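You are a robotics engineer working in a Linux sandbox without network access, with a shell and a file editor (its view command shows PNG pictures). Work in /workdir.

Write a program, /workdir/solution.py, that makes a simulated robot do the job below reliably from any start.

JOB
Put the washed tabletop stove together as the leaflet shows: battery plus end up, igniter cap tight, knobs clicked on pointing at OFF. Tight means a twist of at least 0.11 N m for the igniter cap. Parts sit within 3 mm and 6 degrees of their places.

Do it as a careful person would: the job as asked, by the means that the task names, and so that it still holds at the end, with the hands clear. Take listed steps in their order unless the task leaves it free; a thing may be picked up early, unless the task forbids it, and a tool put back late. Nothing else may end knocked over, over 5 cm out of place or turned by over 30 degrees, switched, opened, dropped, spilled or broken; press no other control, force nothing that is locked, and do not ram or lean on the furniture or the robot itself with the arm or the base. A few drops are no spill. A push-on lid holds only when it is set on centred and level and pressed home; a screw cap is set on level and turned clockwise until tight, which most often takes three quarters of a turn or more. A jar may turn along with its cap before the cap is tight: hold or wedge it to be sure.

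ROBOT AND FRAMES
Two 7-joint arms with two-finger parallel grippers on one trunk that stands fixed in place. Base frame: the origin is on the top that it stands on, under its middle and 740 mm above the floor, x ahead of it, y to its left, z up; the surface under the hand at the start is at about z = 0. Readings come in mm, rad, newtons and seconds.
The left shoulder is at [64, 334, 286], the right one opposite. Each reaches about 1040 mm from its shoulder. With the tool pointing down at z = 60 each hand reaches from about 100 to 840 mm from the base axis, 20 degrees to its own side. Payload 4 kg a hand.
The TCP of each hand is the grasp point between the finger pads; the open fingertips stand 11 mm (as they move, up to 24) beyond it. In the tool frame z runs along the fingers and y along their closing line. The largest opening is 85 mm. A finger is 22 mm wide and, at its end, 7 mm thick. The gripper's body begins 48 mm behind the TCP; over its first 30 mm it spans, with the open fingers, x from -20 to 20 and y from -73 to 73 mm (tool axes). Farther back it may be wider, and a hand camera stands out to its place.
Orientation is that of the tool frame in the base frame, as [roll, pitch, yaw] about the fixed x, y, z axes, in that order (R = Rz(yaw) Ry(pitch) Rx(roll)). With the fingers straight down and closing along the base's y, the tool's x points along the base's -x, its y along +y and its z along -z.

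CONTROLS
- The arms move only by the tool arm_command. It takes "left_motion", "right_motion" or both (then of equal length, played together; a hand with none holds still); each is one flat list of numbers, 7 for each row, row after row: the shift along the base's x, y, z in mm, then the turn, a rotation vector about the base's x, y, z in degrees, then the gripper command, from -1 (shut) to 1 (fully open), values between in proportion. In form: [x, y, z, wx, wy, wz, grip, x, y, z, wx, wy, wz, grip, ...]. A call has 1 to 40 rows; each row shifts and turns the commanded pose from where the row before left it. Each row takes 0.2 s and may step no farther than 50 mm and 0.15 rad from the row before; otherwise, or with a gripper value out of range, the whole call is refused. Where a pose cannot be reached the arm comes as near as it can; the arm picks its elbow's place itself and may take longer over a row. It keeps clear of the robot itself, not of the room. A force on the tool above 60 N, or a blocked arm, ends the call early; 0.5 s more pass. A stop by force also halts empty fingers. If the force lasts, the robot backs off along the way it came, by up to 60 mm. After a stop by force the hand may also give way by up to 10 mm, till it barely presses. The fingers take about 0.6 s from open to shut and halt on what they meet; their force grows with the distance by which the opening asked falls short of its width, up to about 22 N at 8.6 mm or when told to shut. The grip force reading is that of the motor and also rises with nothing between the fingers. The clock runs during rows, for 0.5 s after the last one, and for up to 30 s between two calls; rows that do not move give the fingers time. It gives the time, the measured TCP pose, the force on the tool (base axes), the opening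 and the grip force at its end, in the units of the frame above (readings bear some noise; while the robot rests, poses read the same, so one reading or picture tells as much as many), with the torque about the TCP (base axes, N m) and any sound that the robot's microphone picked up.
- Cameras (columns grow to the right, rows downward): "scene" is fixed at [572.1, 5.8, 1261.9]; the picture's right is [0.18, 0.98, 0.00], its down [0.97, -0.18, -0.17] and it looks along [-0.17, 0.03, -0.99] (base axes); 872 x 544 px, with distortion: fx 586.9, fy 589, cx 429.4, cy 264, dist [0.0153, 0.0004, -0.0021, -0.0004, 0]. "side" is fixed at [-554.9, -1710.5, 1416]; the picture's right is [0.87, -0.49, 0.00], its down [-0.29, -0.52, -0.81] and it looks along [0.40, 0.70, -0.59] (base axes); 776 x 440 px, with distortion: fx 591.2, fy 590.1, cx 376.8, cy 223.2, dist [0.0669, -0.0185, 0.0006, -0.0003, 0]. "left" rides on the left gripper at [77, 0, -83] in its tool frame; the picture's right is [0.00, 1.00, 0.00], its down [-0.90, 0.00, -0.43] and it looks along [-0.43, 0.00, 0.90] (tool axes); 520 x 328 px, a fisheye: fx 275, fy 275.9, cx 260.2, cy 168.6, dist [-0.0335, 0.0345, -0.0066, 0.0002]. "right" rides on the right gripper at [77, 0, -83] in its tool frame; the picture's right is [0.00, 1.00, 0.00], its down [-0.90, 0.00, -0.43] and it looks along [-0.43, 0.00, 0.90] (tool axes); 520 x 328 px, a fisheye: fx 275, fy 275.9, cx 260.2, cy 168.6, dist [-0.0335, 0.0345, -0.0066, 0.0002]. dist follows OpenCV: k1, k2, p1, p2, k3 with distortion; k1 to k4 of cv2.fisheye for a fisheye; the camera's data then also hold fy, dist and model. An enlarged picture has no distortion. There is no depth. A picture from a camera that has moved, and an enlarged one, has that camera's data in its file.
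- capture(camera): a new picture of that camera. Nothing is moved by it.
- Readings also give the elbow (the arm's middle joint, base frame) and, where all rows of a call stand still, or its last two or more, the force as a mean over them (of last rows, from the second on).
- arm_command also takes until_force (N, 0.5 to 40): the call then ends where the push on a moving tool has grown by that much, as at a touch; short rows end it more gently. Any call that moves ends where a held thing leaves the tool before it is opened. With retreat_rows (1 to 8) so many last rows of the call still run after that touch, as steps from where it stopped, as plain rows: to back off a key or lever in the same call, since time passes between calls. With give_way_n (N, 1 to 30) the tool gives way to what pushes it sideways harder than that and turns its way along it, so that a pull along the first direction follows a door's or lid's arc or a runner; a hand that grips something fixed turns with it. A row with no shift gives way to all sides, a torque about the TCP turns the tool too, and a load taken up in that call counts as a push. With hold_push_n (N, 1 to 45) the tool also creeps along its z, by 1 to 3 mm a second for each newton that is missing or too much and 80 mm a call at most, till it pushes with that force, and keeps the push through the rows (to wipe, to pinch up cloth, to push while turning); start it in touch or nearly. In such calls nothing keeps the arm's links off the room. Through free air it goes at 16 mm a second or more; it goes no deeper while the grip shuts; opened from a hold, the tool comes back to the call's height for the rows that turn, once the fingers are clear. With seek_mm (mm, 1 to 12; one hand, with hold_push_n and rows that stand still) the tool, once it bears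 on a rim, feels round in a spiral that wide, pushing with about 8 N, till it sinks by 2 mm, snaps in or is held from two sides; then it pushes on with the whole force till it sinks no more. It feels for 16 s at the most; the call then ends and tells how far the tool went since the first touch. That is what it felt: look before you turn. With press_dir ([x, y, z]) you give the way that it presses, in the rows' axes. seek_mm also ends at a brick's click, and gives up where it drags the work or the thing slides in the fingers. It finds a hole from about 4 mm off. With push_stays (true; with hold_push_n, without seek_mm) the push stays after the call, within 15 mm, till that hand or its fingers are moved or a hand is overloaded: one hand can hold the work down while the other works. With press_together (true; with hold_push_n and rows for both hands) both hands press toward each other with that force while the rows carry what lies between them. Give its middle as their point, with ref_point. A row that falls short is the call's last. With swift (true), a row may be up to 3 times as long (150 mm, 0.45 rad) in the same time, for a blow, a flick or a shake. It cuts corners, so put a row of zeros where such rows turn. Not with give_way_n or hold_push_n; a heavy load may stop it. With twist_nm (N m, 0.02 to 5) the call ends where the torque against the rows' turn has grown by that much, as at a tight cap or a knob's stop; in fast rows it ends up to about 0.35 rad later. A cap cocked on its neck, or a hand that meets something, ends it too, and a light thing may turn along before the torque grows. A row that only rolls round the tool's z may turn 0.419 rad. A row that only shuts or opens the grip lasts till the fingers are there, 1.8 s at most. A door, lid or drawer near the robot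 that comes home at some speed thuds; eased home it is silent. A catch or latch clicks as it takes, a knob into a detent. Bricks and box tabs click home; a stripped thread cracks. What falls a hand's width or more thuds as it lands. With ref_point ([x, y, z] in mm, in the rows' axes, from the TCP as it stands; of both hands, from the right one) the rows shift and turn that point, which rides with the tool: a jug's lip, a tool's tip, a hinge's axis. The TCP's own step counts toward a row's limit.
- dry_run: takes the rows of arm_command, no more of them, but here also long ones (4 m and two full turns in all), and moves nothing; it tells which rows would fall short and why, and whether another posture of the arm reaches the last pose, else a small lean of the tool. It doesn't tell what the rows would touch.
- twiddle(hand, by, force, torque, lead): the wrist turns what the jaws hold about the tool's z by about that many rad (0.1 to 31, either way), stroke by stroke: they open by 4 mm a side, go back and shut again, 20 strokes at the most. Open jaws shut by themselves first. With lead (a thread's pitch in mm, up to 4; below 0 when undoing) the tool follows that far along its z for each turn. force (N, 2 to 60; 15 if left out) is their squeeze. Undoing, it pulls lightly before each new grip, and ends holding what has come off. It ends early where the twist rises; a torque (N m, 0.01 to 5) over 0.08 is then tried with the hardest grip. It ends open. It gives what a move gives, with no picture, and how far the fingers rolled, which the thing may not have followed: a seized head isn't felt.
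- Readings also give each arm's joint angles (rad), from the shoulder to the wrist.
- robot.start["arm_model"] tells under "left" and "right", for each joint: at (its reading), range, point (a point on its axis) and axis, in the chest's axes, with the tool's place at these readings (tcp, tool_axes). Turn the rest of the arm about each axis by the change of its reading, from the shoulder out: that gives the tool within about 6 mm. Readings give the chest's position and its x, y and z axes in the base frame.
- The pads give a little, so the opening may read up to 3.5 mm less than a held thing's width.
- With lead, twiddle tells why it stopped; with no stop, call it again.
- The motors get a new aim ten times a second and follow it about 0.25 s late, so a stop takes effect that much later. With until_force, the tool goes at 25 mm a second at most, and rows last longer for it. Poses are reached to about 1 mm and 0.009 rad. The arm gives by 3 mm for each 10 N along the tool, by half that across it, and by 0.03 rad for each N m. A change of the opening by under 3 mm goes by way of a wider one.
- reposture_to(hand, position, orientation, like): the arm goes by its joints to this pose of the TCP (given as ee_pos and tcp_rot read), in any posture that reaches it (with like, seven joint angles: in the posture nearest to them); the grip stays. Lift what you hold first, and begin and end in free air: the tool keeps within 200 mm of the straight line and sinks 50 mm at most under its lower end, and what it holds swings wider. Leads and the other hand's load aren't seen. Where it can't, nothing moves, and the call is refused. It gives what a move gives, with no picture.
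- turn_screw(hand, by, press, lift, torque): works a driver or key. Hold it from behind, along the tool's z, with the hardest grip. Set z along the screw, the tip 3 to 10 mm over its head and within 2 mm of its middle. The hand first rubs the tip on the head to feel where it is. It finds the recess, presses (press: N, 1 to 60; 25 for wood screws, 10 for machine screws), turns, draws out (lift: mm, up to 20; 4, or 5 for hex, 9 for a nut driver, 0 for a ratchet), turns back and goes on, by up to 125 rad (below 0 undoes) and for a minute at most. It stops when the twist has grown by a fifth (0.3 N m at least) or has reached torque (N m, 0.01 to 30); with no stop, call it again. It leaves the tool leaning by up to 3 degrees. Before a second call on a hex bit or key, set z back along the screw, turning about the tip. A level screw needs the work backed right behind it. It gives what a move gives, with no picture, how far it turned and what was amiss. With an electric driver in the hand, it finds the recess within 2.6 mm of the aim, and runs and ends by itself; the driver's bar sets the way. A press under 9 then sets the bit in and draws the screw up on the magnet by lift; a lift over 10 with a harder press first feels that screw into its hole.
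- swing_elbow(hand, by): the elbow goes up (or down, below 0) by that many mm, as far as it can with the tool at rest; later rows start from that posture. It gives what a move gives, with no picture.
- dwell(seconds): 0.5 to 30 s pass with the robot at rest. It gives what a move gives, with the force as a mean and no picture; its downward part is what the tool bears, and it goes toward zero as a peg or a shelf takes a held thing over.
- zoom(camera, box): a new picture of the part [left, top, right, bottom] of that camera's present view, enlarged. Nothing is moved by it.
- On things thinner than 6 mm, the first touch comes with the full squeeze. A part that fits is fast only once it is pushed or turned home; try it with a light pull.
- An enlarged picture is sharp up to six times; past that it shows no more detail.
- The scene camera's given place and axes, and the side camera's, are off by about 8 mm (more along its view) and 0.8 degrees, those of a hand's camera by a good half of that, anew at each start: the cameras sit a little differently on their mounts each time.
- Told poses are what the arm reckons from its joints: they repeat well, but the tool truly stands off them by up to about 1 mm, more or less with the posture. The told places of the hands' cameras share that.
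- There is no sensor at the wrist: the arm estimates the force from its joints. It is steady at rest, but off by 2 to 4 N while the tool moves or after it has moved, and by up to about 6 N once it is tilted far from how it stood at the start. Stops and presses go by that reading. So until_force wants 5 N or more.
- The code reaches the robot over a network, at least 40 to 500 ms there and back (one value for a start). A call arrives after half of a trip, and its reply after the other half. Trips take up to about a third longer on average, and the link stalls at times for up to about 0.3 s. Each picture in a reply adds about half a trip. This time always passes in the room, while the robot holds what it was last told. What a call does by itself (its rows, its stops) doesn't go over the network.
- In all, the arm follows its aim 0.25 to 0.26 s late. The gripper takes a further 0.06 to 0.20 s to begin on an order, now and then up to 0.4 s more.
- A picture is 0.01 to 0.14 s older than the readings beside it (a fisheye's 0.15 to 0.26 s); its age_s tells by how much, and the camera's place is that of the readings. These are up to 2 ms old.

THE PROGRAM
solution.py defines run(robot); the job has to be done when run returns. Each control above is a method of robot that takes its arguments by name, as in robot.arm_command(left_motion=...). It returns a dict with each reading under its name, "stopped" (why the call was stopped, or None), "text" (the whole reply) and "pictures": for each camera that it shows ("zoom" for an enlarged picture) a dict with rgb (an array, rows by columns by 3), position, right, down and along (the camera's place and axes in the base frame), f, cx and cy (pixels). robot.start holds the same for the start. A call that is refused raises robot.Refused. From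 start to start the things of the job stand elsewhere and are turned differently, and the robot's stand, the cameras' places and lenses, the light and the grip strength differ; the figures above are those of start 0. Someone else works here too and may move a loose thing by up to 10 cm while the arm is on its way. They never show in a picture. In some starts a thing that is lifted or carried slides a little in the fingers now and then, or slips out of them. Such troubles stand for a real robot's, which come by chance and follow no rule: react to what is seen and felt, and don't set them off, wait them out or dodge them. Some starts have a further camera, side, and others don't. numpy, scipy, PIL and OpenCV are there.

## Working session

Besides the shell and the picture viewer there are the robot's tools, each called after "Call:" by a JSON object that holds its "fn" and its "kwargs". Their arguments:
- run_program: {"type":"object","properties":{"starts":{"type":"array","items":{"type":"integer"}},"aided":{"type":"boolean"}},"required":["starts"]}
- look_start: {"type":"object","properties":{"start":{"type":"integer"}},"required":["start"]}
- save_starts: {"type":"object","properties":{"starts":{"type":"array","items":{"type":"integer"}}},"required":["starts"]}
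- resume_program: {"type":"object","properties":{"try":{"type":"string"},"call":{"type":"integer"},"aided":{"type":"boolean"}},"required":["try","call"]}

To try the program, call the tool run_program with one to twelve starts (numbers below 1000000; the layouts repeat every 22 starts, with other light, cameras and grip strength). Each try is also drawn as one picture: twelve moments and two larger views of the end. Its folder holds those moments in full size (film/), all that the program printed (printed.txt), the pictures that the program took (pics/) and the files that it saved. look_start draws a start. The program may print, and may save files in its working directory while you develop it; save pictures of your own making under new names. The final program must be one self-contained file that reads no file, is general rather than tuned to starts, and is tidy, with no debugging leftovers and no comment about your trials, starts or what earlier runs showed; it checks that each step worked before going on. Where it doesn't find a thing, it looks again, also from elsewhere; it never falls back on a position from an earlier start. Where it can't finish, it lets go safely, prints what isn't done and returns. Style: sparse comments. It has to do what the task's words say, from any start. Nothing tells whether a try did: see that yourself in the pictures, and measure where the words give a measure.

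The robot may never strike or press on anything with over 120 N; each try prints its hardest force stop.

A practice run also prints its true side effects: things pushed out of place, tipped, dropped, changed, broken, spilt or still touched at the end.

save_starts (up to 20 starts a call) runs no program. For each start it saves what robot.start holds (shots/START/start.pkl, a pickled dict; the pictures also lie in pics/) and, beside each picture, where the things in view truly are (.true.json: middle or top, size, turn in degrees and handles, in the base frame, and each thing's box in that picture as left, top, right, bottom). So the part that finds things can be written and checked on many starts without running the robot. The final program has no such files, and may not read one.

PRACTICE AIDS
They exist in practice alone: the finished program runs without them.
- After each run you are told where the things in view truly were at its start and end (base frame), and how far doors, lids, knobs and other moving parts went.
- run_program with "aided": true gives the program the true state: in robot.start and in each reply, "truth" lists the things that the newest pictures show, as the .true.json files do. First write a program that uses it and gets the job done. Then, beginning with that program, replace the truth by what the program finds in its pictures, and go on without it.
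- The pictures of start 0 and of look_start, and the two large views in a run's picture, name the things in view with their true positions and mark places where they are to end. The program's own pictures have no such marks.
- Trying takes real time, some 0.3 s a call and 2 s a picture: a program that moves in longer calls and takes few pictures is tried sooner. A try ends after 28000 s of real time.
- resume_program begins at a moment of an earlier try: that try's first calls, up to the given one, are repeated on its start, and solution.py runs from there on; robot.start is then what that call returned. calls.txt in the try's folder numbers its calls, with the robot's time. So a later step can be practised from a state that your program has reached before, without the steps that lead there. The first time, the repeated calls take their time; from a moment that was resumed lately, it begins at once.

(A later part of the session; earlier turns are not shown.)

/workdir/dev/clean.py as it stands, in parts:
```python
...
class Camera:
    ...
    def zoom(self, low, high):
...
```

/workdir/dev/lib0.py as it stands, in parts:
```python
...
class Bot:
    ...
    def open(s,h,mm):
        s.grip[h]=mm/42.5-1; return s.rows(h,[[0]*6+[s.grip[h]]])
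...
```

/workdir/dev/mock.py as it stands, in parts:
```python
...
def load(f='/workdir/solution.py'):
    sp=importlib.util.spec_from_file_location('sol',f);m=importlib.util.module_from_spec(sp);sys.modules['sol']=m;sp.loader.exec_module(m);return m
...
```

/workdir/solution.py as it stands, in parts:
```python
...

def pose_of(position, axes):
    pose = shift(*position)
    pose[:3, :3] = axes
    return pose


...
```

View /workdir/pics/ends.png

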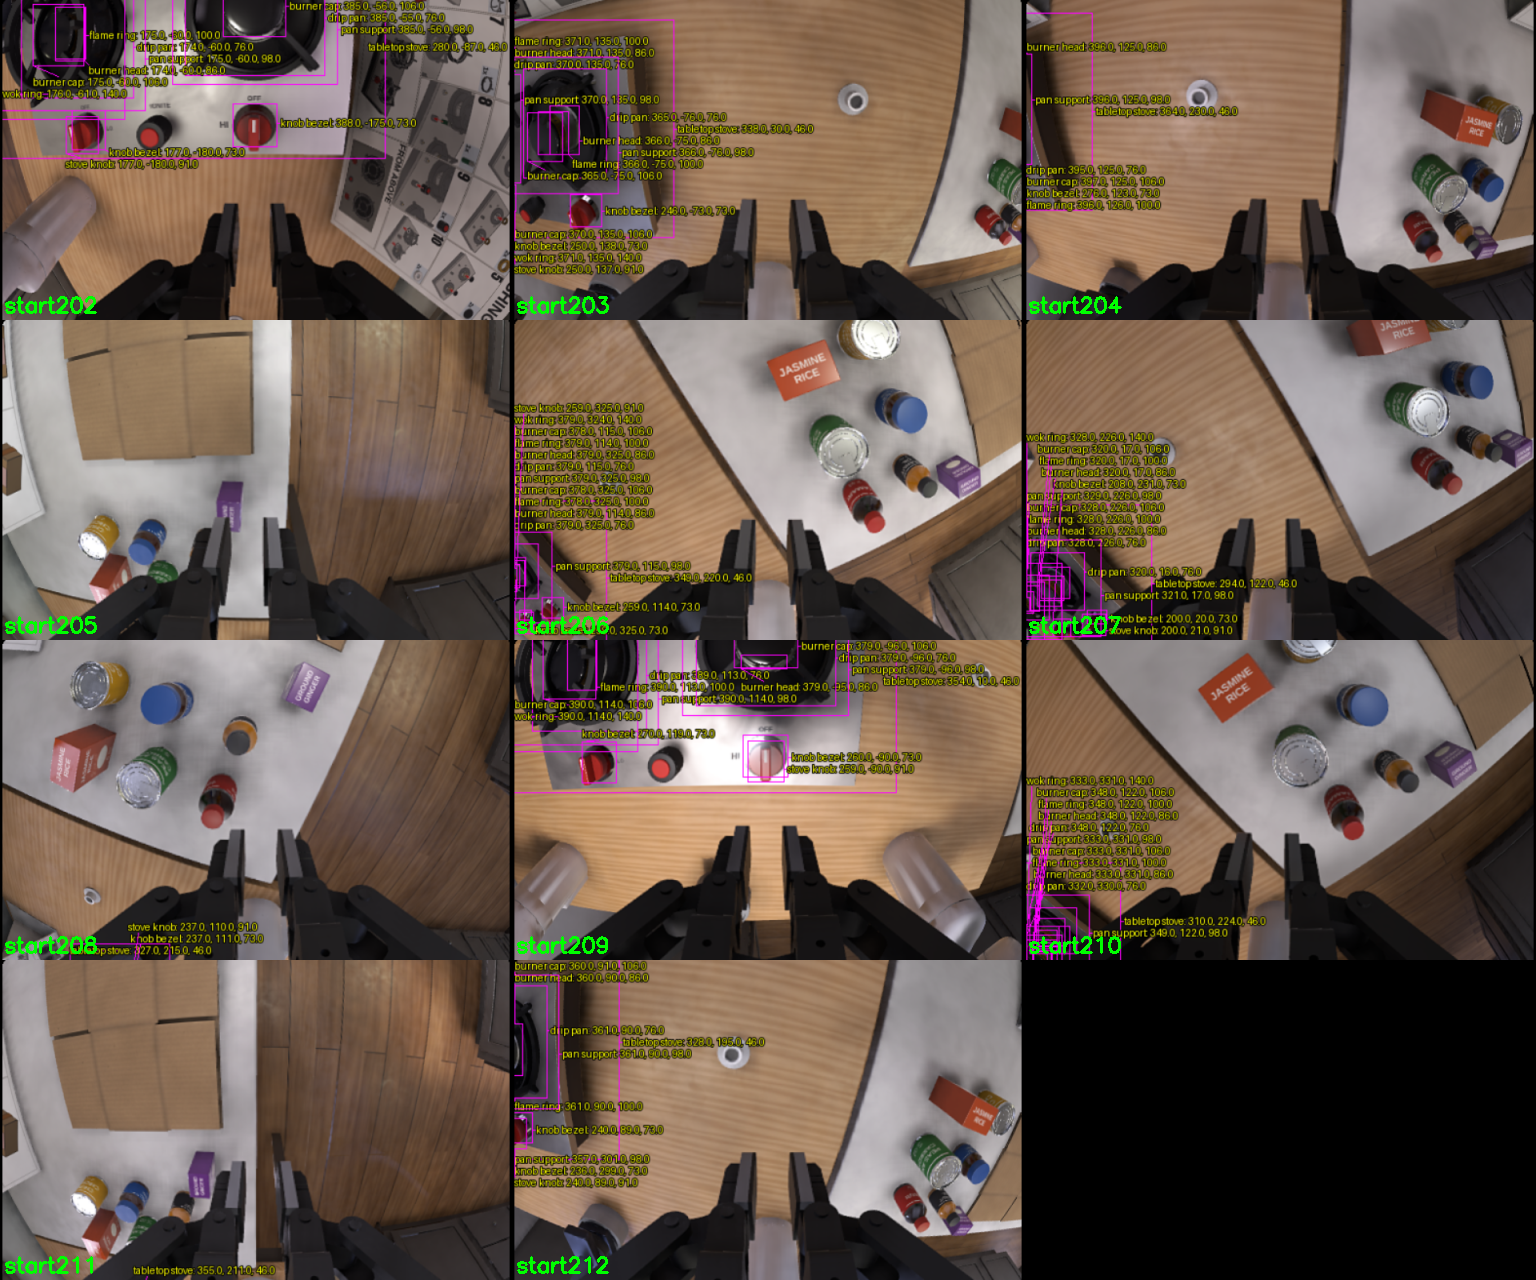

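```bash
cd /workdir; cat > dev/ends.py <<'E'
import cv2,glob,sys,numpy as np
ims=[]
for d in sorted(glob.glob(f'/workdir/runs/{sys.argv[1]}_*')):
    f=sorted(glob.glob(d+'/pics/*zoom.png'),key=lambda f:int(f.split('/')[-1].split('_')[0]))
    for k in (-4,-1):
        im=cv2.resize(cv2.imread(f[k]),(170,170),interpolation=cv2.INTER_AREA);cv2.putText(im,d.split('start')[-1],(4,164),0,.5,(0,255,0),2);ims.append(im)
while len(ims)%8: ims.append(0*ims[0])
cv2.imwrite('/workdir/pics/ends.png',np.vstack([np.hstack(ims[i:i+8]) for i in range(0,len(ims),8)]))
E
python3 dev/ends.py 037
```

```text
(no output)
```

View /workdir/pics/ends.png

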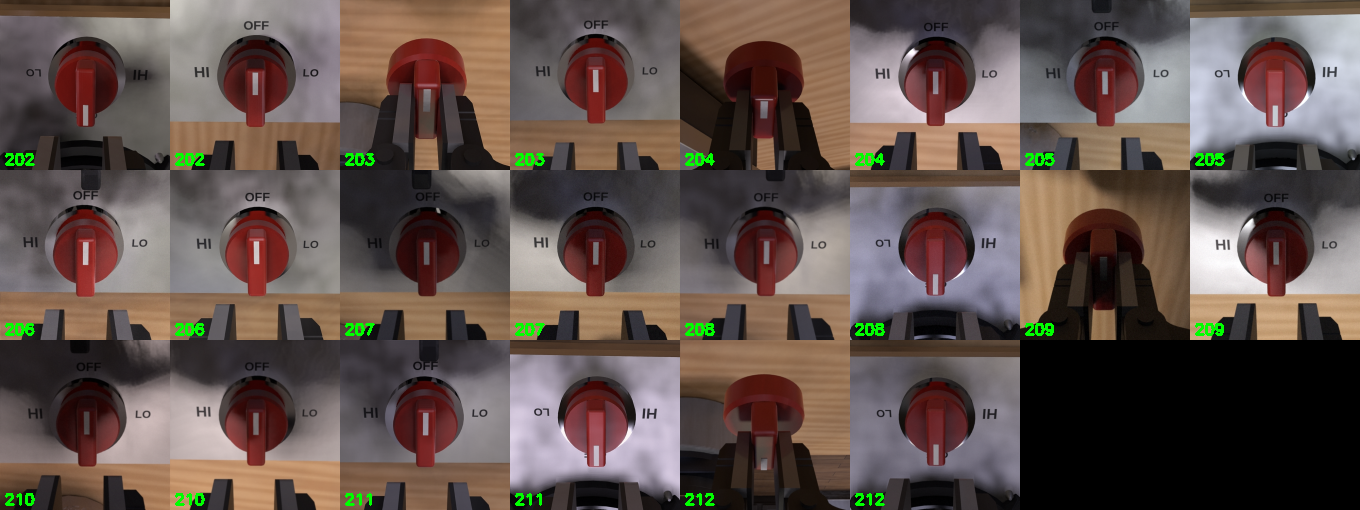

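```bash
cd /workdir; cat > dev/te.py <<'E'
import sys,glob,re,pickle,numpy as np
np.set_printoptions(precision=1,suppress=True,linewidth=170)
N={'tabletop stove':'stove','knob bezel':'bezel','stove knob':'knob'}
SP=np.array([(-105,30),(105,30),(-105,-90),(105,-90),(0,-90),(0,0)],float)
W={'stove':3,'burner head':2,'battery':1.5,'knob':2,'bezel':1.5,'drip pan':.8,'flame ring':.6,'burner cap':.3}
def R(a): a=np.radians(a);return np.array([[np.cos(a),-np.sin(a)],[np.sin(a),np.cos(a)]])
res={};rows=[]
for d in [d for a in sys.argv[1:] for d in sorted(glob.glob(f'/workdir/runs/{a}*'))]:
    try: tape=pickle.load(open(d+'/tape.pkl','rb'))['tape']
    except Exception: continue
    last={};st=None
    for n,k,r in tape:
        if isinstance(r,str): continue
        T=[x for x in r.get('truth') or [] if 'centre' in x]
        for x in T:
            if x['name']=='tabletop stove': st=x
        for x in T if st else []:
            loc=R(-st['yaw'])@(np.array(x['centre'][:2])-st['centre'][:2]);i=np.linalg.norm(SP-loc,axis=1).argmin()
            if np.linalg.norm(SP[i]-loc)<8: last[N.get(x['name'],x['name']),i]=np.array(x['centre'][:2],float)
    if len(last)<14: continue
    keys=list(last);P=np.array([last[k] for k in keys]);Q=SP[[k[1] for k in keys]];w=np.array([W.get(k[0],.1) for k in keys])
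    best=min(((w@np.square(e-(m:=w@e/w.sum())).sum(1),a,tuple(m)) for a in st['yaw']+np.linspace(-.5,.5,41) for e in [P-Q@R(a).T]))
    E=P-Q@R(best[1]).T-best[2];log=open(d+'/log.txt').read();nm=d.split('/')[-1].replace('_start',':')
    for k,e in zip(keys,E):
        res.setdefault(k[0],[]).append((round(np.linalg.norm(e),1),nm))
        if k[0]=='wok ring':
            m=list(re.finditer(r'sight_load +wok ring.*slid \[(.*?)\](?: TRUE d\[(.*?)\])?.*\n.*sight_stove \[(.*?)\]',log))[-1]
            s=re.search(r'sight_stove \[(.*?)\].*\n.*is_seated \w+ wok ring.*off \[(.*?)\]',log)
            print(nm,'err',e,'stove corr',np.array(eval(m[3]))[:3],'load err',m[2],'after: corr',np.array(eval(s[1]))[:2],'off',np.array(s[2].split(),float)[:2])
for k,x in res.items(): print(k,len(x),'rms %.2f'%np.sqrt(np.mean([a*a for a,b in x])),' '.join('%g(%s)'%p for p in sorted(x)[-4:]))
E
python3 dev/te.py 02 034 035
```

```text
020:40 err [ 1.7 -0.7] stove corr [ 1.8 -0.9  0.1] load err  0.3 -0.9 -1.1 after: corr [ 1.9 -0.8] off [ 2.7 -1.1]
024:58 err [-0.8 -0.8] stove corr [ 1.  -0.3 -0. ] load err  0.2 -0.4  0.1 after: corr [0.9 0. ] off [-1.4 -1.4]
026:69 err [ 1.  -0.9] stove corr [ 2.6 -0.8  0.2] load err  0.  -1.2 -1.5 after: corr [ 2.8 -0.4] off [ 4.  -0.9]
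026:72 err [ 1.5 -0.4] stove corr [-0.4 -0.3  0. ] load err  0.   0.6 -0.2 after: corr [-0.8 -0.7] off [ 0.2 -0.6]
026:73 err [ 0.1 -0.2] stove corr [ 0.2 -0.7  0. ] load err -0.2 -0.  -0.1 after: corr [-0.3 -0.5] off [-0.2 -0.2]
026:76 err [-0.5  0.4] stove corr [-0.2 -0.2  0. ] load err -0.1 -0.7  0.3 after: corr [-0.3 -0. ] off [-0.2 -0.6]
026:78 err [ 1.4 -0.1] stove corr [ 0.4 -0.8  0.1] load err  0.7 -0.   0.2 after: corr [-0.6  0.1] off [ 0.6 -0.7]
026:80 err [-0.  -0.5] stove corr [-0.7 -0.1 -0.1] load err -0.3  0.2  1.  after: corr [-0.8  0.1] off [-0.4 -0.5]
026:84 err [ 0.8 -0.5] stove corr [ 0.4 -0.9 -0. ] load err  0.2 -0.3  0.5 after: corr [ 0.3 -0.3] off [ 1.  -0.5]
026:92 err [1.  0.7] stove corr [ 0.7 -1.9  0. ] load err -0.2 -0.3  0.6 after: corr [ 0.2 -1.9] off [ 0.7 -1.9]
027:51 err [ 1.4 -0.3] stove corr [0.4 0.1 0. ] load err -0.2  0.9  0.5 after: corr [ 0.5 -0.1] off [1.4 0.3]
034:119 err [ 0.8 -0.2] stove corr [-0.5 -0.8 -0. ] load err -1.2  0.3  0.3 after: corr [-0.6 -0.7] off [-0.4 -0.6]
034:145 err [ 1.1 -0.7] stove corr [-0.1 -0.3  0.1] load err -0.2  0.  -0.4 after: corr [-0.5 -0.3] off [ 0.6 -0.5]
034:156 err [1.2 0.4] stove corr [-0.1  0.   0.1] load err -1.4  0.8  0.1 after: corr [-0.5 -0.1] off [-0.1  0.4]
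034:191 err [ 0.  -0.4] stove corr [ 0.1 -0.4 -0.1] load err -0.2  0.1 -0.2 after: corr [ 0.4 -0.6] off [ 0.4 -0.9]
034:197 err [ 1.  -0.4] stove corr [1.8 0.4 0. ] load err -0.2  0.2  1.1 after: corr [1.1 0.2] off [1.3 0.2]
034:89 err [-0.5  0.6] stove corr [-0.1  0.1  0.2] load err -0.9  0.2 -0.5 after: corr [-0.1 -0.2] off [0.  0.7]
035:104 err [ 1.4 -1.3] stove corr [-0.2 -0.4  0.1] load err -0.8  0.5 -1.7 after: corr [-0.3 -0.2] off [ 0.7 -1.1]
035:129 err [0.8 0. ] stove corr [ 0.6 -0.1 -0. ] load err -0.5 -0.6 -0.2 after: corr [ 0.4 -0.3] off [0.7 0.1]
035:148 err [-0.1 -0.1] stove corr [-0.1  0.2  0.1] load err -0.1  0.4  0.8 after: corr [0.1 0.1] off [0.1 0.3]
035:158 err [ 1.2 -0.2] stove corr [-0.1 -0.8  0.1] load err -0.6 -0.7  0.4 after: corr [-0.3 -0.6] off [ 0.4 -0.5]
035:188 err [-0.6 -0.2] stove corr [-0.1 -0.   0.1] load err  0.6 -0.7  1.1 after: corr [-0.1 -0. ] off [-0.5 -0.1]
035:200 err [ 0.3 -1.9] stove corr [ 1.6 -1.5 -0.1] load err  1.  -0.3 -2.2 after: corr [ 1.7 -1.4] off [ 1.6 -2.1]
035:201 err [ 0.  -0.8] stove corr [-0.6 -0.1  0.1] load err -0.5  0.3 -0.3 after: corr [-0.4  0.2] off [ 0.  -0.6]
stove 25 rms 0.45 0.6(034:89) 0.6(035:158) 0.7(034:191) 0.8(026:92)
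drip pan 50 rms 0.74 1.2(035:158) 1.3(026:69) 1.5(034:89) 1.6(035:200)
burner head 50 rms 0.61 1(026:73) 1(026:78) 1(027:51) 1.1(020:41)
flame ring 50 rms 0.81 1.3(034:119) 1.5(020:40) 1.5(034:145) 1.6(034:119)
burner cap 50 rms 0.86 1.4(020:41) 1.4(035:129) 1.5(026:72) 1.5(034:89)
pan support 49 rms 1.01 1.5(024:58) 1.7(026:72) 2(035:188) 2.9(034:145)
wok ring 24 rms 1.14 1.5(026:72) 1.8(020:40) 1.9(035:104) 1.9(035:200)
battery 25 rms 0.79 1(026:84) 1.1(035:129) 1.5(026:73) 1.7(026:72)
bezel 50 rms 0.63 1.1(026:76) 1.1(035:188) 1.2(026:76) 1.2(026:78)
knob 24 rms 0.45 0.6(034:197) 0.6(034:89) 0.7(026:92) 0.7(035:158)
```

Call:
{"fn": "run_program", "kwargs": {"starts": [213,214,215,216,217,218,219,220,221,222,223]}}

```text
start 213: the program ran to its end; ended at 804 s after 383 calls; force stops 0; side effects: none; picture: runs/038_start213/film.png
truly, at the start (base frame, mm): tabletop stove middle [336.0, 215.0, 46.0], turned -89.0 degrees; drip pan middle [184.0, 714.0, 8.0], turned -40.0 degrees; burner head middle [277.0, -87.0, 13.0], turned 177.0 degrees; flame ring middle [288.0, -186.0, 7.0], turned -101.0 degrees; burner cap middle [420.0, -45.0, 6.0], turned -83.0 degrees; pan support middle [262.0, 531.0, 30.0], turned -98.0 degrees; knob bezel middle [453.0, -240.0, 5.0], turned -96.0 degrees; drip pan middle [598.0, 717.0, 8.0], turned -98.0 degrees; burner head middle [193.0, -67.0, 13.0], turned 26.0 degrees; flame ring middle [522.0, -317.0, 7.0], turned -31.0 degrees; burner cap middle [462.0, -150.0, 6.0], turned -91.0 degrees; pan support middle [517.0, 554.0, 30.0], turned -2.0 degrees; knob bezel middle [279.0, -347.0, 5.0], turned -99.0 degrees; wok ring middle [575.0, -110.0, 20.0], turned 95.0 degrees; battery middle [368.0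, -116.0, 25.0], turned 73.0 degrees; stove knob middle [156.0, -241.0, 14.0], turned 120.0 degrees
truly, at the end (base frame, mm): tabletop stove middle [336.0, 215.0, 46.0], turned -89.0 degrees; drip pan middle [369.0, 110.0, 76.0], turned -128.0 degrees; burner head middle [365.0, 320.0, 86.0], turned -89.0 degrees; flame ring middle [365.0, 320.0, 100.0], turned -41.0 degrees; burner cap middle [364.0, 320.0, 106.0], turned -22.0 degrees; pan support middle [365.0, 319.0, 98.0], turned -179.0 degrees; knob bezel middle [245.0, 318.0, 73.0], turned -66.0 degrees; drip pan middle [365.0, 320.0, 76.0], turned -52.0 degrees; burner head middle [369.0, 110.0, 86.0], turned -89.0 degrees; flame ring middle [369.0, 111.0, 100.0], turned 30.0 degrees; burner cap middle [369.0, 111.0, 106.0], turned -60.0 degrees; pan support middle [368.0, 110.0, 98.0], turned -89.0 degrees; knob bezel middle [249.0, 108.0, 73.0], turned -39.0 degrees; wok ring middle [366.0, 319.0, 140.0], turned 1.0 degrees; battery middle [246.0, 214.0, 77.0], turned 120.0 degrees; stove knob middle [245.0, 318.0, 91.0], turned -89.0 degrees

start 214: the program ran to its end; ended at 775 s after 369 calls; force stops 0; side effects: none; picture: runs/038_start214/film.png
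truly, at the start (base frame, mm): tabletop stove middle [343.0, 207.0, 46.0], turned -88.0 degrees; drip pan middle [270.0, 721.0, 8.0], turned 6.0 degrees; burner head middle [81.0, 133.0, 13.0], turned 104.0 degrees; flame ring middle [125.0, -76.0, 7.0], turned -86.0 degrees; burner cap middle [295.0, -90.0, 6.0], turned -66.0 degrees; pan support middle [231.0, 533.0, 30.0], turned -173.0 degrees; knob bezel middle [525.0, -245.0, 5.0], turned -171.0 degrees; drip pan middle [477.0, 734.0, 8.0], turned 97.0 degrees; burner head middle [203.0, -174.0, 13.0], turned -107.0 degrees; flame ring middle [184.0, -372.0, 7.0], turned -139.0 degrees; burner cap middle [381.0, -149.0, 6.0], turned -117.0 degrees; pan support middle [508.0, 542.0, 30.0], turned -71.0 degrees; knob bezel middle [97.0, -157.0, 5.0], turned -35.0 degrees; wok ring middle [563.0, -112.0, 20.0], turned -63.0 degrees; battery middle [447.0, -288.0, 25.0], turned 130.0 degrees; stove knob middle [296.0, -254.0, 14.0], turned 17.0 degrees
truly, at the end (base frame, mm): tabletop stove middle [343.0, 207.0, 46.0], turned -88.0 degrees; drip pan middle [369.0, 313.0, 76.0], turned -52.0 degrees; burner head middle [377.0, 104.0, 86.0], turned -88.0 degrees; flame ring middle [370.0, 313.0, 100.0], turned -13.0 degrees; burner cap middle [369.0, 313.0, 106.0], turned -5.0 degrees; pan support middle [369.0, 313.0, 98.0], turned -177.0 degrees; knob bezel middle [248.0, 309.0, 73.0], turned -140.0 degrees; drip pan middle [377.0, 103.0, 76.0], turned 23.0 degrees; burner head middle [369.0, 313.0, 86.0], turned -88.0 degrees; flame ring middle [378.0, 104.0, 100.0], turned -139.0 degrees; burner cap middle [378.0, 104.0, 106.0], turned -101.0 degrees; pan support middle [378.0, 103.0, 98.0], turned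 -178.0 degrees; knob bezel middle [257.0, 99.0, 73.0], turned -78.0 degrees; wok ring middle [369.0, 313.0, 140.0], turned 93.0 degrees; battery middle [253.0, 203.0, 77.0], turned -151.0 degrees; stove knob middle [249.0, 309.0, 91.0], turned -87.0 degrees

start 215: the program ran to its end; ended at 762 s after 327 calls; force stops 0; side effects: none; picture: runs/038_start215/film.png
truly, at the start (base frame, mm): tabletop stove middle [327.0, 215.0, 46.0], turned -90.0 degrees; drip pan middle [203.0, 736.0, 8.0], turned -11.0 degrees; burner head middle [120.0, -9.0, 13.0], turned -124.0 degrees; flame ring middle [265.0, -43.0, 7.0], turned -73.0 degrees; burner cap middle [300.0, -133.0, 6.0], turned -176.0 degrees; pan support middle [214.0, 534.0, 30.0], turned 106.0 degrees; knob bezel middle [388.0, -60.0, 5.0], turned -40.0 degrees; drip pan middle [380.0, 733.0, 8.0], turned 173.0 degrees; burner head middle [93.0, -99.0, 13.0], turned 121.0 degrees; flame ring middle [228.0, -229.0, 7.0], turned -30.0 degrees; burner cap middle [423.0, -161.0, 6.0], turned -139.0 degrees; pan support middle [444.0, 552.0, 30.0], turned -71.0 degrees; knob bezel middle [205.0, -309.0, 5.0], turned 95.0 degrees; wok ring middle [598.0, -104.0, 20.0], turned -148.0 degrees; battery middle [522.0, -295.0, 25.0], turned 74.0 degrees; stove knob middle [221.0, -121.0, 14.0], turned 21.0 degrees
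truly, at the end (base frame, mm): tabletop stove middle [327.0, 215.0, 46.0], turned -90.0 degrees; drip pan middle [358.0, 319.0, 76.0], turned -52.0 degrees; burner head middle [357.0, 109.0, 86.0], turned -90.0 degrees; flame ring middle [357.0, 320.0, 100.0], turned -14.0 degrees; burner cap middle [357.0, 320.0, 106.0], turned -116.0 degrees; pan support middle [358.0, 319.0, 98.0], turned 90.0 degrees; knob bezel middle [237.0, 320.0, 73.0], turned -39.0 degrees; drip pan middle [357.0, 110.0, 76.0], turned 84.0 degrees; burner head middle [357.0, 320.0, 86.0], turned -90.0 degrees; flame ring middle [357.0, 109.0, 100.0], turned 15.0 degrees; burner cap middle [357.0, 110.0, 106.0], turned -109.0 degrees; pan support middle [357.0, 110.0, 98.0], turned 180.0 degrees; knob bezel middle [238.0, 110.0, 73.0], turned 50.0 degrees; wok ring middle [358.0, 320.0, 140.0], turned 0.0 degrees; battery middle [238.0, 214.0, 77.0], turned 156.0 degrees; stove knob middle [237.0, 110.0, 91.0], turned -90.0 degrees

start 216: the program ran to its end; ended at 863 s after 388 calls; force stops 0; side effects: none; picture: runs/038_start216/film.png
truly, at the start (base frame, mm): tabletop stove middle [316.0, -186.0, 46.0], turned -94.0 degrees; drip pan middle [247.0, 320.0, 8.0], turned -38.0 degrees; burner head middle [136.0, -457.0, 13.0], turned -139.0 degrees; flame ring middle [100.0, -548.0, 7.0], turned 143.0 degrees; burner cap middle [385.0, -472.0, 6.0], turned -87.0 degrees; pan support middle [239.0, 126.0, 30.0], turned -92.0 degrees; knob bezel middle [513.0, -709.0, 5.0], turned 87.0 degrees; drip pan middle [452.0, 311.0, 8.0], turned 151.0 degrees; burner head middle [255.0, -576.0, 13.0], turned -134.0 degrees; flame ring middle [302.0, -491.0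, 7.0], turned 22.0 degrees; burner cap middle [393.0, -541.0, 6.0], turned -89.0 degrees; pan support middle [538.0, 137.0, 30.0], turned -92.0 degrees; knob bezel middle [125.0, -667.0, 5.0], turned 72.0 degrees; wok ring middle [565.0, -527.0, 20.0], turned -89.0 degrees; battery middle [449.0, -561.0, 25.0], turned -37.0 degrees; stove knob middle [363.0, -696.0, 14.0], turned -17.0 degrees
truly, at the end (base frame, mm): tabletop stove middle [316.0, -186.0, 46.0], turned -94.0 degrees; drip pan middle [337.0, -292.0, 76.0], turned -31.0 degrees; burner head middle [337.0, -293.0, 86.0], turned -96.0 degrees; flame ring middle [337.0, -292.0, 100.0], turned -132.0 degrees; burner cap middle [336.0, -293.0, 106.0], turned -46.0 degrees; pan support middle [338.0, -293.0, 98.0], turned 86.0 degrees; knob bezel middle [235.0, -74.0, 73.0], turned 172.0 degrees; drip pan middle [354.0, -83.0, 76.0], turned 26.0 degrees; burner head middle [354.0, -84.0, 86.0], turned -94.0 degrees; flame ring middle [355.0, -84.0, 100.0], turned 92.0 degrees; burner cap middle [355.0, -84.0, 106.0], turned -22.0 degrees; pan support middle [355.0, -84.0, 98.0], turned 176.0 degrees; knob bezel middle [218.0, -283.0, 73.0], turned -176.0 degrees; wok ring middle [355.0, -83.0, 140.0], turned -4.0 degrees; battery middle [227.0, -179.0, 77.0], turned 32.0 degrees; stove knob middle [218.0, -284.0, 91.0], turned -95.0 degrees
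Trying again: stopped in row 7 (right hand): the held thing left the tool; the commanded pose is now the measured one.
Trying again: no hand can get at the battery.

start 217: the program ran to its end; ended at 740 s after 360 calls; force stops 0; side effects: none; picture: runs/038_start217/film.png
truly, at the start (base frame, mm): tabletop stove middle [362.0, 124.0, 46.0], turned -88.0 degrees; drip pan middle [64.0, 527.0, 8.0], turned -120.0 degrees; burner head middle [14.0, -152.0, 13.0], turned 177.0 degrees; flame ring middle [296.0, -148.0, 7.0], turned -84.0 degrees; burner cap middle [392.0, -151.0, 6.0], turned -34.0 degrees; pan support middle [267.0, 445.0, 30.0], turned -170.0 degrees; knob bezel middle [144.0, -425.0, 5.0], turned -141.0 degrees; drip pan middle [348.0, 623.0, 8.0], turned 83.0 degrees; burner head middle [107.0, -37.0, 13.0], turned 9.0 degrees; flame ring middle [237.0, -245.0, 7.0], turned -156.0 degrees; burner cap middle [401.0, -246.0, 6.0], turned 2.0 degrees; pan support middle [451.0, 458.0, 30.0], turned 84.0 degrees; knob bezel middle [325.0, -248.0, 5.0], turned -85.0 degrees; wok ring middle [588.0, -286.0, 20.0], turned -86.0 degrees; battery middle [358.0, -406.0, 25.0], turned 179.0 degrees; stove knob middle [166.0, -349.0, 14.0], turned 49.0 degrees
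truly, at the end (base frame, mm): tabletop stove middle [362.0, 124.0, 46.0], turned -88.0 degrees; drip pan middle [389.0, 230.0, 76.0], turned 109.0 degrees; burner head middle [390.0, 230.0, 86.0], turned -88.0 degrees; flame ring middle [390.0, 230.0, 100.0], turned -38.0 degrees; burner cap middle [390.0, 230.0, 106.0], turned 12.0 degrees; pan support middle [390.0, 230.0, 98.0], turned -178.0 degrees; knob bezel middle [275.0, 17.0, 73.0], turned -35.0 degrees; drip pan middle [394.0, 20.0, 76.0], turned -19.0 degrees; burner head middle [395.0, 20.0, 86.0], turned -89.0 degrees; flame ring middle [395.0, 20.0, 100.0], turned -125.0 degrees; burner cap middle [395.0, 20.0, 106.0], turned 33.0 degrees; pan support middle [396.0, 20.0, 98.0], turned 1.0 degrees; knob bezel middle [269.0, 227.0, 73.0], turned -70.0 degrees; wok ring middle [390.0, 230.0, 140.0], turned -89.0 degrees; battery middle [272.0, 122.0, 77.0], turned -107.0 degrees; stove knob middle [269.0, 227.0, 91.0], turned -89.0 degrees
Trying again: the wok ring is no longer where it was.

start 218: the program ran to its end; ended at 709 s after 331 calls; force stops 0; side effects: none; picture: runs/038_start218/film.png
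truly, at the start (base frame, mm): tabletop stove middle [345.0, 224.0, 46.0], turned -92.0 degrees; drip pan middle [265.0, 738.0, 8.0], turned -89.0 degrees; burner head middle [5.0, 123.0, 13.0], turned -152.0 degrees; flame ring middle [10.0, -129.0, 7.0], turned -101.0 degrees; burner cap middle [454.0, -62.0, 6.0], turned 151.0 degrees; pan support middle [189.0, 552.0, 30.0], turned -72.0 degrees; knob bezel middle [205.0, -191.0, 5.0], turned -132.0 degrees; drip pan middle [458.0, 744.0, 8.0], turned 113.0 degrees; burner head middle [176.0, -79.0, 13.0], turned -94.0 degrees; flame ring middle [320.0, -85.0, 7.0], turned 154.0 degrees; burner cap middle [428.0, -159.0, 6.0], turned -114.0 degrees; pan support middle [515.0, 550.0, 30.0], turned -66.0 degrees; knob bezel middle [46.0, -240.0, 5.0], turned -175.0 degrees; wok ring middle [586.0, -193.0, 20.0], turned 82.0 degrees; battery middle [364.0, -314.0, 25.0], turned 27.0 degrees; stove knob middle [338.0, -163.0, 14.0], turned -123.0 degrees
truly, at the end (base frame, mm): tabletop stove middle [345.0, 224.0, 46.0], turned -92.0 degrees; drip pan middle [372.0, 117.0, 76.0], turned 179.0 degrees; burner head middle [371.0, 118.0, 86.0], turned -92.0 degrees; flame ring middle [371.0, 118.0, 100.0], turned -42.0 degrees; burner cap middle [379.0, 327.0, 106.0], turned -169.0 degrees; pan support middle [379.0, 328.0, 98.0], turned -92.0 degrees; knob bezel middle [259.0, 332.0, 73.0], turned -39.0 degrees; drip pan middle [379.0, 327.0, 76.0], turned 50.0 degrees; burner head middle [379.0, 328.0, 86.0], turned -92.0 degrees; flame ring middle [379.0, 327.0, 100.0], turned -144.0 degrees; burner cap middle [372.0, 118.0, 106.0], turned -85.0 degrees; pan support middle [372.0, 118.0, 98.0], turned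 178.0 degrees; knob bezel middle [252.0, 122.0, 73.0], turned -59.0 degrees; wok ring middle [380.0, 328.0, 140.0], turned -92.0 degrees; battery middle [256.0, 227.0, 77.0], turned 101.0 degrees; stove knob middle [259.0, 332.0, 91.0], turned -92.0 degrees

start 219: the program ran to its end; ended at 743 s after 351 calls; force stops 0; side effects: none; picture: runs/038_start219/film.png
truly, at the start (base frame, mm): tabletop stove middle [349.0, 107.0, 46.0], turned -84.0 degrees; drip pan middle [143.0, 618.0, 8.0], turned -140.0 degrees; burner head middle [152.0, -380.0, 13.0], turned 94.0 degrees; flame ring middle [119.0, 156.0, 7.0], turned -167.0 degrees; burner cap middle [450.0, -180.0, 6.0], turned -81.0 degrees; pan support middle [229.0, 437.0, 30.0], turned 178.0 degrees; knob bezel middle [212.0, -464.0, 5.0], turned -94.0 degrees; drip pan middle [445.0, 654.0, 8.0], turned -17.0 degrees; burner head middle [53.0, -124.0, 13.0], turned -68.0 degrees; flame ring middle [181.0, -263.0, 7.0], turned 180.0 degrees; burner cap middle [364.0, -168.0, 6.0], turned 163.0 degrees; pan support middle [492.0, 460.0, 30.0], turned 57.0 degrees; knob bezel middle [478.0, -292.0, 5.0], turned -164.0 degrees; wok ring middle [621.0, -288.0, 20.0], turned 78.0 degrees; battery middle [355.0, -271.0, 25.0], turned 132.0 degrees; stove knob middle [314.0, -325.0, 14.0], turned 75.0 degrees
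truly, at the end (base frame, mm): tabletop stove middle [349.0, 107.0, 46.0], turned -84.0 degrees; drip pan middle [368.0, 214.0, 76.0], turned -105.0 degrees; burner head middle [390.0, 5.0, 86.0], turned -83.0 degrees; flame ring middle [369.0, 214.0, 100.0], turned -116.0 degrees; burner cap middle [389.0, 5.0, 106.0], turned -45.0 degrees; pan support middle [369.0, 214.0, 98.0], turned 96.0 degrees; knob bezel middle [270.0, -6.0, 73.0], turned 2.0 degrees; drip pan middle [389.0, 6.0, 76.0], turned -105.0 degrees; burner head middle [368.0, 215.0, 86.0], turned -84.0 degrees; flame ring middle [389.0, 5.0, 100.0], turned 140.0 degrees; burner cap middle [369.0, 214.0, 106.0], turned -161.0 degrees; pan support middle [391.0, 5.0, 98.0], turned 6.0 degrees; knob bezel middle [249.0, 202.0, 73.0], turned -89.0 degrees; wok ring middle [368.0, 213.0, 140.0], turned -173.0 degrees; battery middle [259.0, 98.0, 77.0], turned -178.0 degrees; stove knob middle [270.0, -7.0, 91.0], turned -85.0 degrees
Trying again: the fingers missed the bezel.

start 220: the program ran to its end; ended at 736 s after 326 calls; force stops 0; side effects: none; picture: runs/038_start220/film.png
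truly, at the start (base frame, mm): tabletop stove middle [329.0, 124.0, 46.0], turned -89.0 degrees; drip pan middle [242.0, 618.0, 8.0], turned 3.0 degrees; burner head middle [122.0, -79.0, 13.0], turned -180.0 degrees; flame ring middle [454.0, -165.0, 7.0], turned 64.0 degrees; burner cap middle [330.0, -150.0, 6.0], turned -83.0 degrees; pan support middle [194.0, 444.0, 30.0], turned -81.0 degrees; knob bezel middle [117.0, -451.0, 5.0], turned -170.0 degrees; drip pan middle [443.0, 646.0, 8.0], turned -113.0 degrees; burner head middle [192.0, -236.0, 13.0], turned 89.0 degrees; flame ring middle [367.0, -248.0, 7.0], turned -84.0 degrees; burner cap middle [470.0, -257.0, 6.0], turned -82.0 degrees; pan support middle [429.0, 459.0, 30.0], turned 84.0 degrees; knob bezel middle [441.0, -443.0, 5.0], turned -64.0 degrees; wok ring middle [621.0, -205.0, 20.0], turned 10.0 degrees; battery middle [438.0, -340.0, 25.0], turned -166.0 degrees; stove knob middle [256.0, -351.0, 14.0], turned 25.0 degrees
truly, at the end (base frame, mm): tabletop stove middle [329.0, 124.0, 46.0], turned -89.0 degrees; drip pan middle [358.0, 229.0, 76.0], turned 65.0 degrees; burner head middle [357.0, 229.0, 86.0], turned -89.0 degrees; flame ring middle [358.0, 229.0, 100.0], turned 94.0 degrees; burner cap middle [357.0, 229.0, 106.0], turned -37.0 degrees; pan support middle [357.0, 229.0, 98.0], turned -179.0 degrees; knob bezel middle [241.0, 18.0, 73.0], turned -50.0 degrees; drip pan middle [361.0, 20.0, 76.0], turned 156.0 degrees; burner head middle [361.0, 20.0, 86.0], turned -89.0 degrees; flame ring middle [361.0, 20.0, 100.0], turned -53.0 degrees; burner cap middle [362.0, 20.0, 106.0], turned -51.0 degrees; pan support middle [362.0, 19.0, 98.0], turned 1.0 degrees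; knob bezel middle [237.0, 228.0, 73.0], turned -4.0 degrees; wok ring middle [357.0, 228.0, 140.0], turned 91.0 degrees; battery middle [239.0, 123.0, 77.0], turned -93.0 degrees; stove knob middle [241.0, 17.0, 91.0], turned -89.0 degrees

start 221: the program ran to its end; ended at 697 s after 319 calls; force stops 0; side effects: none; picture: runs/038_start221/film.png
truly, at the start (base frame, mm): tabletop stove middle [359.0, 222.0, 46.0], turned -86.0 degrees; drip pan middle [239.0, 715.0, 8.0], turned 88.0 degrees; burner head middle [119.0, 126.0, 13.0], turned -26.0 degrees; flame ring middle [78.0, -83.0, 7.0], turned 160.0 degrees; burner cap middle [319.0, -98.0, 6.0], turned 111.0 degrees; pan support middle [74.0, 583.0, 30.0], turned 1.0 degrees; knob bezel middle [143.0, -182.0, 5.0], turned 115.0 degrees; drip pan middle [413.0, 726.0, 8.0], turned -126.0 degrees; burner head middle [124.0, 29.0, 13.0], turned 113.0 degrees; flame ring middle [15.0, -194.0, 7.0], turned -77.0 degrees; burner cap middle [430.0, -124.0, 6.0], turned 37.0 degrees; pan support middle [405.0, 543.0, 30.0], turned 8.0 degrees; knob bezel middle [214.0, -212.0, 5.0], turned 89.0 degrees; wok ring middle [580.0, -148.0, 20.0], turned 99.0 degrees; battery middle [475.0, -281.0, 25.0], turned -103.0 degrees; stove knob middle [292.0, -242.0, 14.0], turned -111.0 degrees
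truly, at the end (base frame, mm): tabletop stove middle [359.0, 222.0, 46.0], turned -86.0 degrees; drip pan middle [397.0, 119.0, 76.0], turned 1.0 degrees; burner head middle [383.0, 328.0, 86.0], turned -86.0 degrees; flame ring middle [383.0, 328.0, 100.0], turned -137.0 degrees; burner cap middle [383.0, 329.0, 106.0], turned 174.0 degrees; pan support middle [383.0, 328.0, 98.0], turned -86.0 degrees; knob bezel middle [263.0, 321.0, 73.0], turned 103.0 degrees; drip pan middle [383.0, 328.0, 76.0], turned -167.0 degrees; burner head middle [397.0, 120.0, 86.0], turned -86.0 degrees; flame ring middle [397.0, 119.0, 100.0], turned -149.0 degrees; burner cap middle [397.0, 119.0, 106.0], turned 57.0 degrees; pan support middle [396.0, 119.0, 98.0], turned -86.0 degrees; knob bezel middle [277.0, 111.0, 73.0], turned 116.0 degrees; wok ring middle [383.0, 327.0, 140.0], turned -86.0 degrees; battery middle [270.0, 216.0, 77.0], turned -37.0 degrees; stove knob middle [277.0, 111.0, 91.0], turned -86.0 degrees

start 222: the program ran to its end; ended at 655 s after 316 calls; force stops 0; side effects: none; picture: runs/038_start222/film.png
truly, at the start (base frame, mm): tabletop stove middle [281.0, 23.0, 46.0], turned -85.0 degrees; drip pan middle [161.0, 509.0, 8.0], turned 90.0 degrees; burner head middle [303.0, -373.0, 13.0], turned 112.0 degrees; flame ring middle [555.0, -316.0, 7.0], turned 130.0 degrees; burner cap middle [267.0, -263.0, 6.0], turned -89.0 degrees; pan support middle [218.0, 337.0, 30.0], turned -84.0 degrees; knob bezel middle [101.0, -457.0, 5.0], turned 111.0 degrees; drip pan middle [355.0, 525.0, 8.0], turned -4.0 degrees; burner head middle [501.0, -229.0, 13.0], turned -85.0 degrees; flame ring middle [175.0, -246.0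, 7.0], turned -58.0 degrees; burner cap middle [406.0, -275.0, 6.0], turned -109.0 degrees; pan support middle [438.0, 347.0, 30.0], turned -102.0 degrees; knob bezel middle [202.0, -519.0, 5.0], turned 21.0 degrees; wok ring middle [583.0, -462.0, 20.0], turned 147.0 degrees; battery middle [403.0, -474.0, 29.0], turned -97.0 degrees; stove knob middle [387.0, -364.0, 14.0], turned 73.0 degrees
truly, at the end (base frame, mm): tabletop stove middle [281.0, 23.0, 46.0], turned -85.0 degrees; drip pan middle [302.0, 130.0, 76.0], turned 9.0 degrees; burner head middle [320.0, -79.0, 86.0], turned -85.0 degrees; flame ring middle [302.0, 130.0, 100.0], turned -164.0 degrees; burner cap middle [320.0, -78.0, 106.0], turned -54.0 degrees; pan support middle [302.0, 130.0, 98.0], turned -85.0 degrees; knob bezel middle [200.0, -89.0, 73.0], turned -109.0 degrees; drip pan middle [320.0, -78.0, 76.0], turned -164.0 degrees; burner head middle [302.0, 130.0, 86.0], turned -85.0 degrees; flame ring middle [320.0, -78.0, 100.0], turned -158.0 degrees; burner cap middle [303.0, 131.0, 106.0], turned -59.0 degrees; pan support middle [320.0, -78.0, 98.0], turned -175.0 degrees; knob bezel middle [182.0, 121.0, 73.0], turned -170.0 degrees; wok ring middle [302.0, 129.0, 140.0], turned -175.0 degrees; battery middle [191.0, 17.0, 77.0], turned -16.0 degrees; stove knob middle [182.0, 120.0, 91.0], turned -86.0 degrees

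start 223: the program ran to its end; ended at 687 s after 325 calls; force stops 0; side effects: none; picture: runs/038_start223/film.png
truly, at the start (base frame, mm): tabletop stove middle [322.0, 201.0, 46.0], turned -90.0 degrees; drip pan middle [243.0, 736.0, 8.0], turned 46.0 degrees; burner head middle [175.0, -81.0, 13.0], turned 55.0 degrees; flame ring middle [11.0, -178.0, 7.0], turned -145.0 degrees; burner cap middle [391.0, -60.0, 6.0], turned -90.0 degrees; pan support middle [226.0, 530.0, 30.0], turned -127.0 degrees; knob bezel middle [123.0, 148.0, 5.0], turned -42.0 degrees; drip pan middle [515.0, 717.0, 8.0], turned 90.0 degrees; burner head middle [307.0, -150.0, 13.0], turned -28.0 degrees; flame ring middle [600.0, -254.0, 7.0], turned 88.0 degrees; burner cap middle [436.0, -156.0, 6.0], turned -54.0 degrees; pan support middle [505.0, 535.0, 30.0], turned 171.0 degrees; knob bezel middle [154.0, -242.0, 5.0], turned 154.0 degrees; wok ring middle [581.0, -100.0, 20.0], turned 95.0 degrees; battery middle [437.0, -307.0, 25.0], turned -47.0 degrees; stove knob middle [307.0, -236.0, 14.0], turned -60.0 degrees
truly, at the end (base frame, mm): tabletop stove middle [322.0, 201.0, 46.0], turned -90.0 degrees; drip pan middle [354.0, 306.0, 76.0], turned -1.0 degrees; burner head middle [352.0, 306.0, 86.0], turned -90.0 degrees; flame ring middle [352.0, 305.0, 100.0], turned -176.0 degrees; burner cap middle [352.0, 305.0, 106.0], turned -31.0 degrees; pan support middle [353.0, 307.0, 98.0], turned 180.0 degrees; knob bezel middle [233.0, 307.0, 73.0], turned -43.0 degrees; drip pan middle [351.0, 96.0, 76.0], turned 13.0 degrees; burner head middle [352.0, 96.0, 86.0], turned -91.0 degrees; flame ring middle [352.0, 96.0, 100.0],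 turned 116.0 degrees; burner cap middle [352.0, 95.0, 106.0], turned 1.0 degrees; pan support middle [352.0, 96.0, 98.0], turned 90.0 degrees; knob bezel middle [232.0, 97.0, 73.0], turned 61.0 degrees; wok ring middle [353.0, 307.0, 140.0], turned -90.0 degrees; battery middle [233.0, 202.0, 77.0], turned 27.0 degrees; stove knob middle [233.0, 307.0, 91.0], turned -90.0 degrees
Trying again: the fingers met something at the burner cap.
```

```bash
cd /workdir; cat > dev/ends.py <<'E'
import cv2,glob,sys,json,numpy as np
ims=[]
for d in [d for a in sys.argv[1:] for d in sorted(glob.glob(f'/workdir/runs/{a}_*'))]:
    calls=[l.split()[-1] for l in open(d+'/calls.txt')];z=[i for i,c in enumerate(calls) if c=='zoom']
    f=sorted(glob.glob(d+'/pics/*zoom.png'),key=lambda f:int(f.split('/')[-1].split('_')[0]))[-len(z):]
    J=[json.load(open(x[:-4]+'.json')) for x in f]
    def hit(i,h): p,a=np.array(J[i]['position']),np.array(J[i]['along']);return (p+a*(h-p[2])/a[2])[:2]
    tw=[i for i,c in enumerate(calls) if c=='twiddle']
    if not tw: print('no twiddle',d);continue
    cap=min(len(z)-1,sum(i<tw[-1] for i in z));pre=sum(i<tw[0] for i in z)-1;c=hit(cap,95)
    bat=max([i for i in range(pre-1) if np.linalg.norm(hit(i,77)-c)<10] or [0])
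    k1=max([i for i in range(len(z)) if np.linalg.norm(hit(i,91)-(2*c-hit(-1,91)))<18] or [0])
    for k in (bat,cap,k1,-1):
        im=cv2.imread(f[k]);h,w=im.shape[:2];im=im[h//10:-h//10,w//10:-w//10]
        im=((cv2.resize(im,(128,128),interpolation=cv2.INTER_AREA)/255.)**.75*255).astype('u1')
        if k==bat: cv2.putText(im,d.split('start')[-1],(4,122),0,.5,(0,255,0),2)
        ims.append(im)
while len(ims)%12: ims.append(0*ims[0])
cv2.imwrite('/workdir/pics/ends.png',np.vstack([np.hstack(ims[i:i+12]) for i in range(0,len(ims),12)]))
E
python3 dev/ends.py 037 038; cp solution.py /tmp/solution_22ok.py; cp -r dev /tmp/dev_bak7
```

```text
(no output)
```

View /workdir/pics/ends.png

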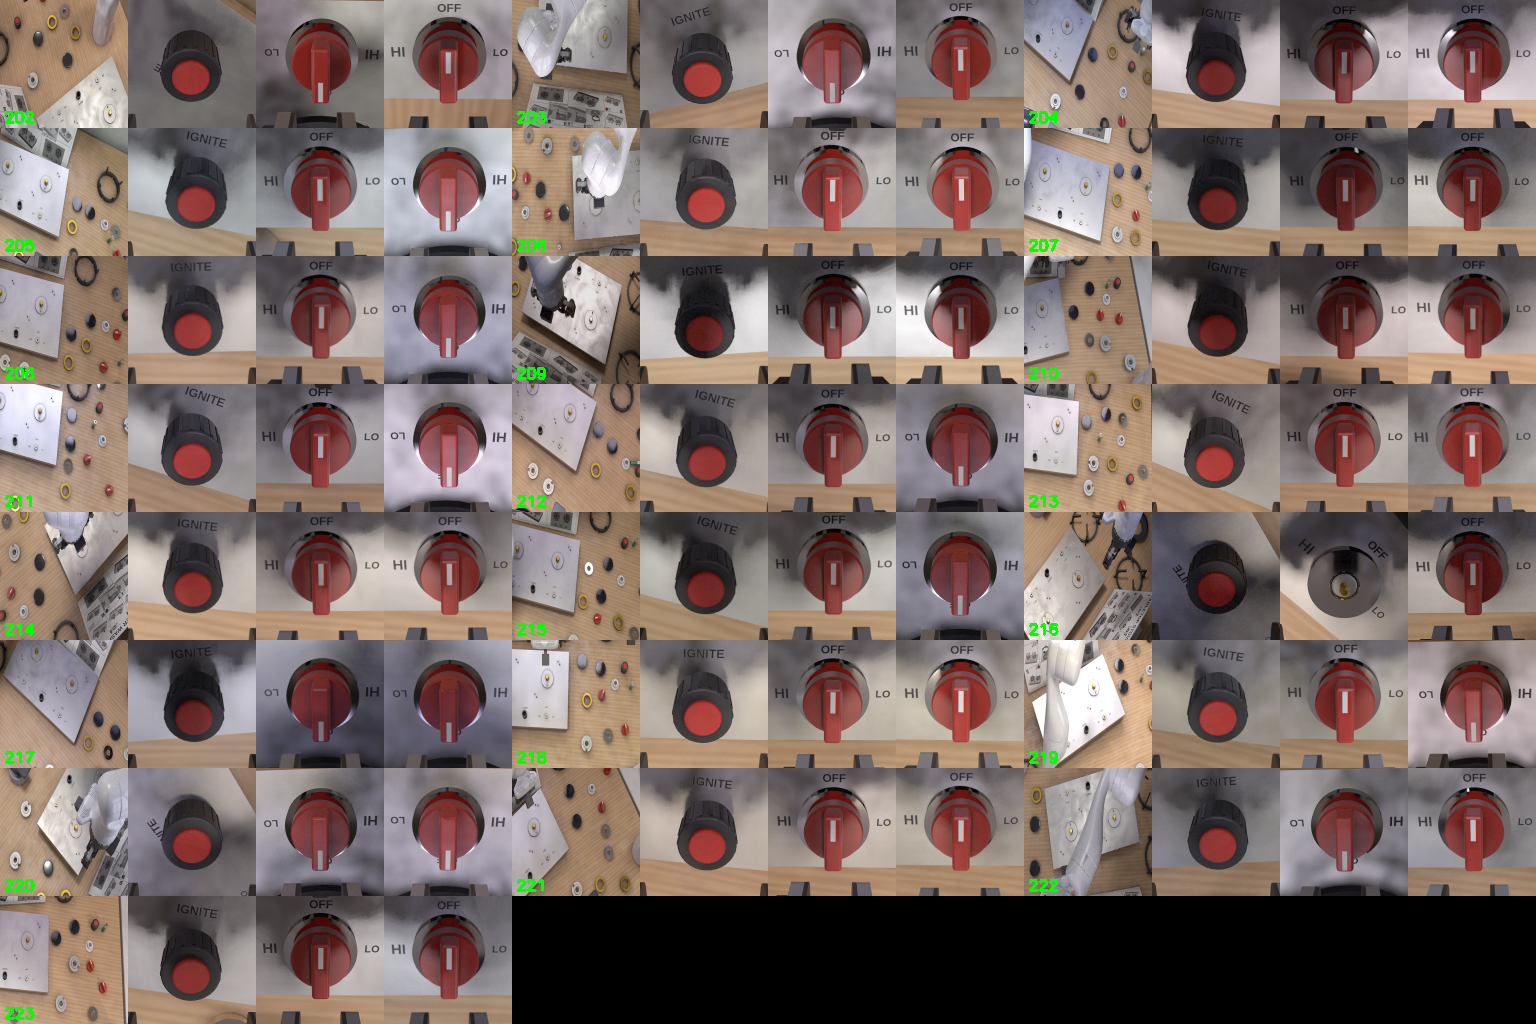

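```bash
cd /workdir; sed -i 's/hit(i,77)-c)<10/hit(i,77)-c)<25/; s/hit(-1,91)))<18/hit(-1,91)))<40/' dev/ends.py; python3 dev/ends.py 037 038
```

```text
(no output)
```

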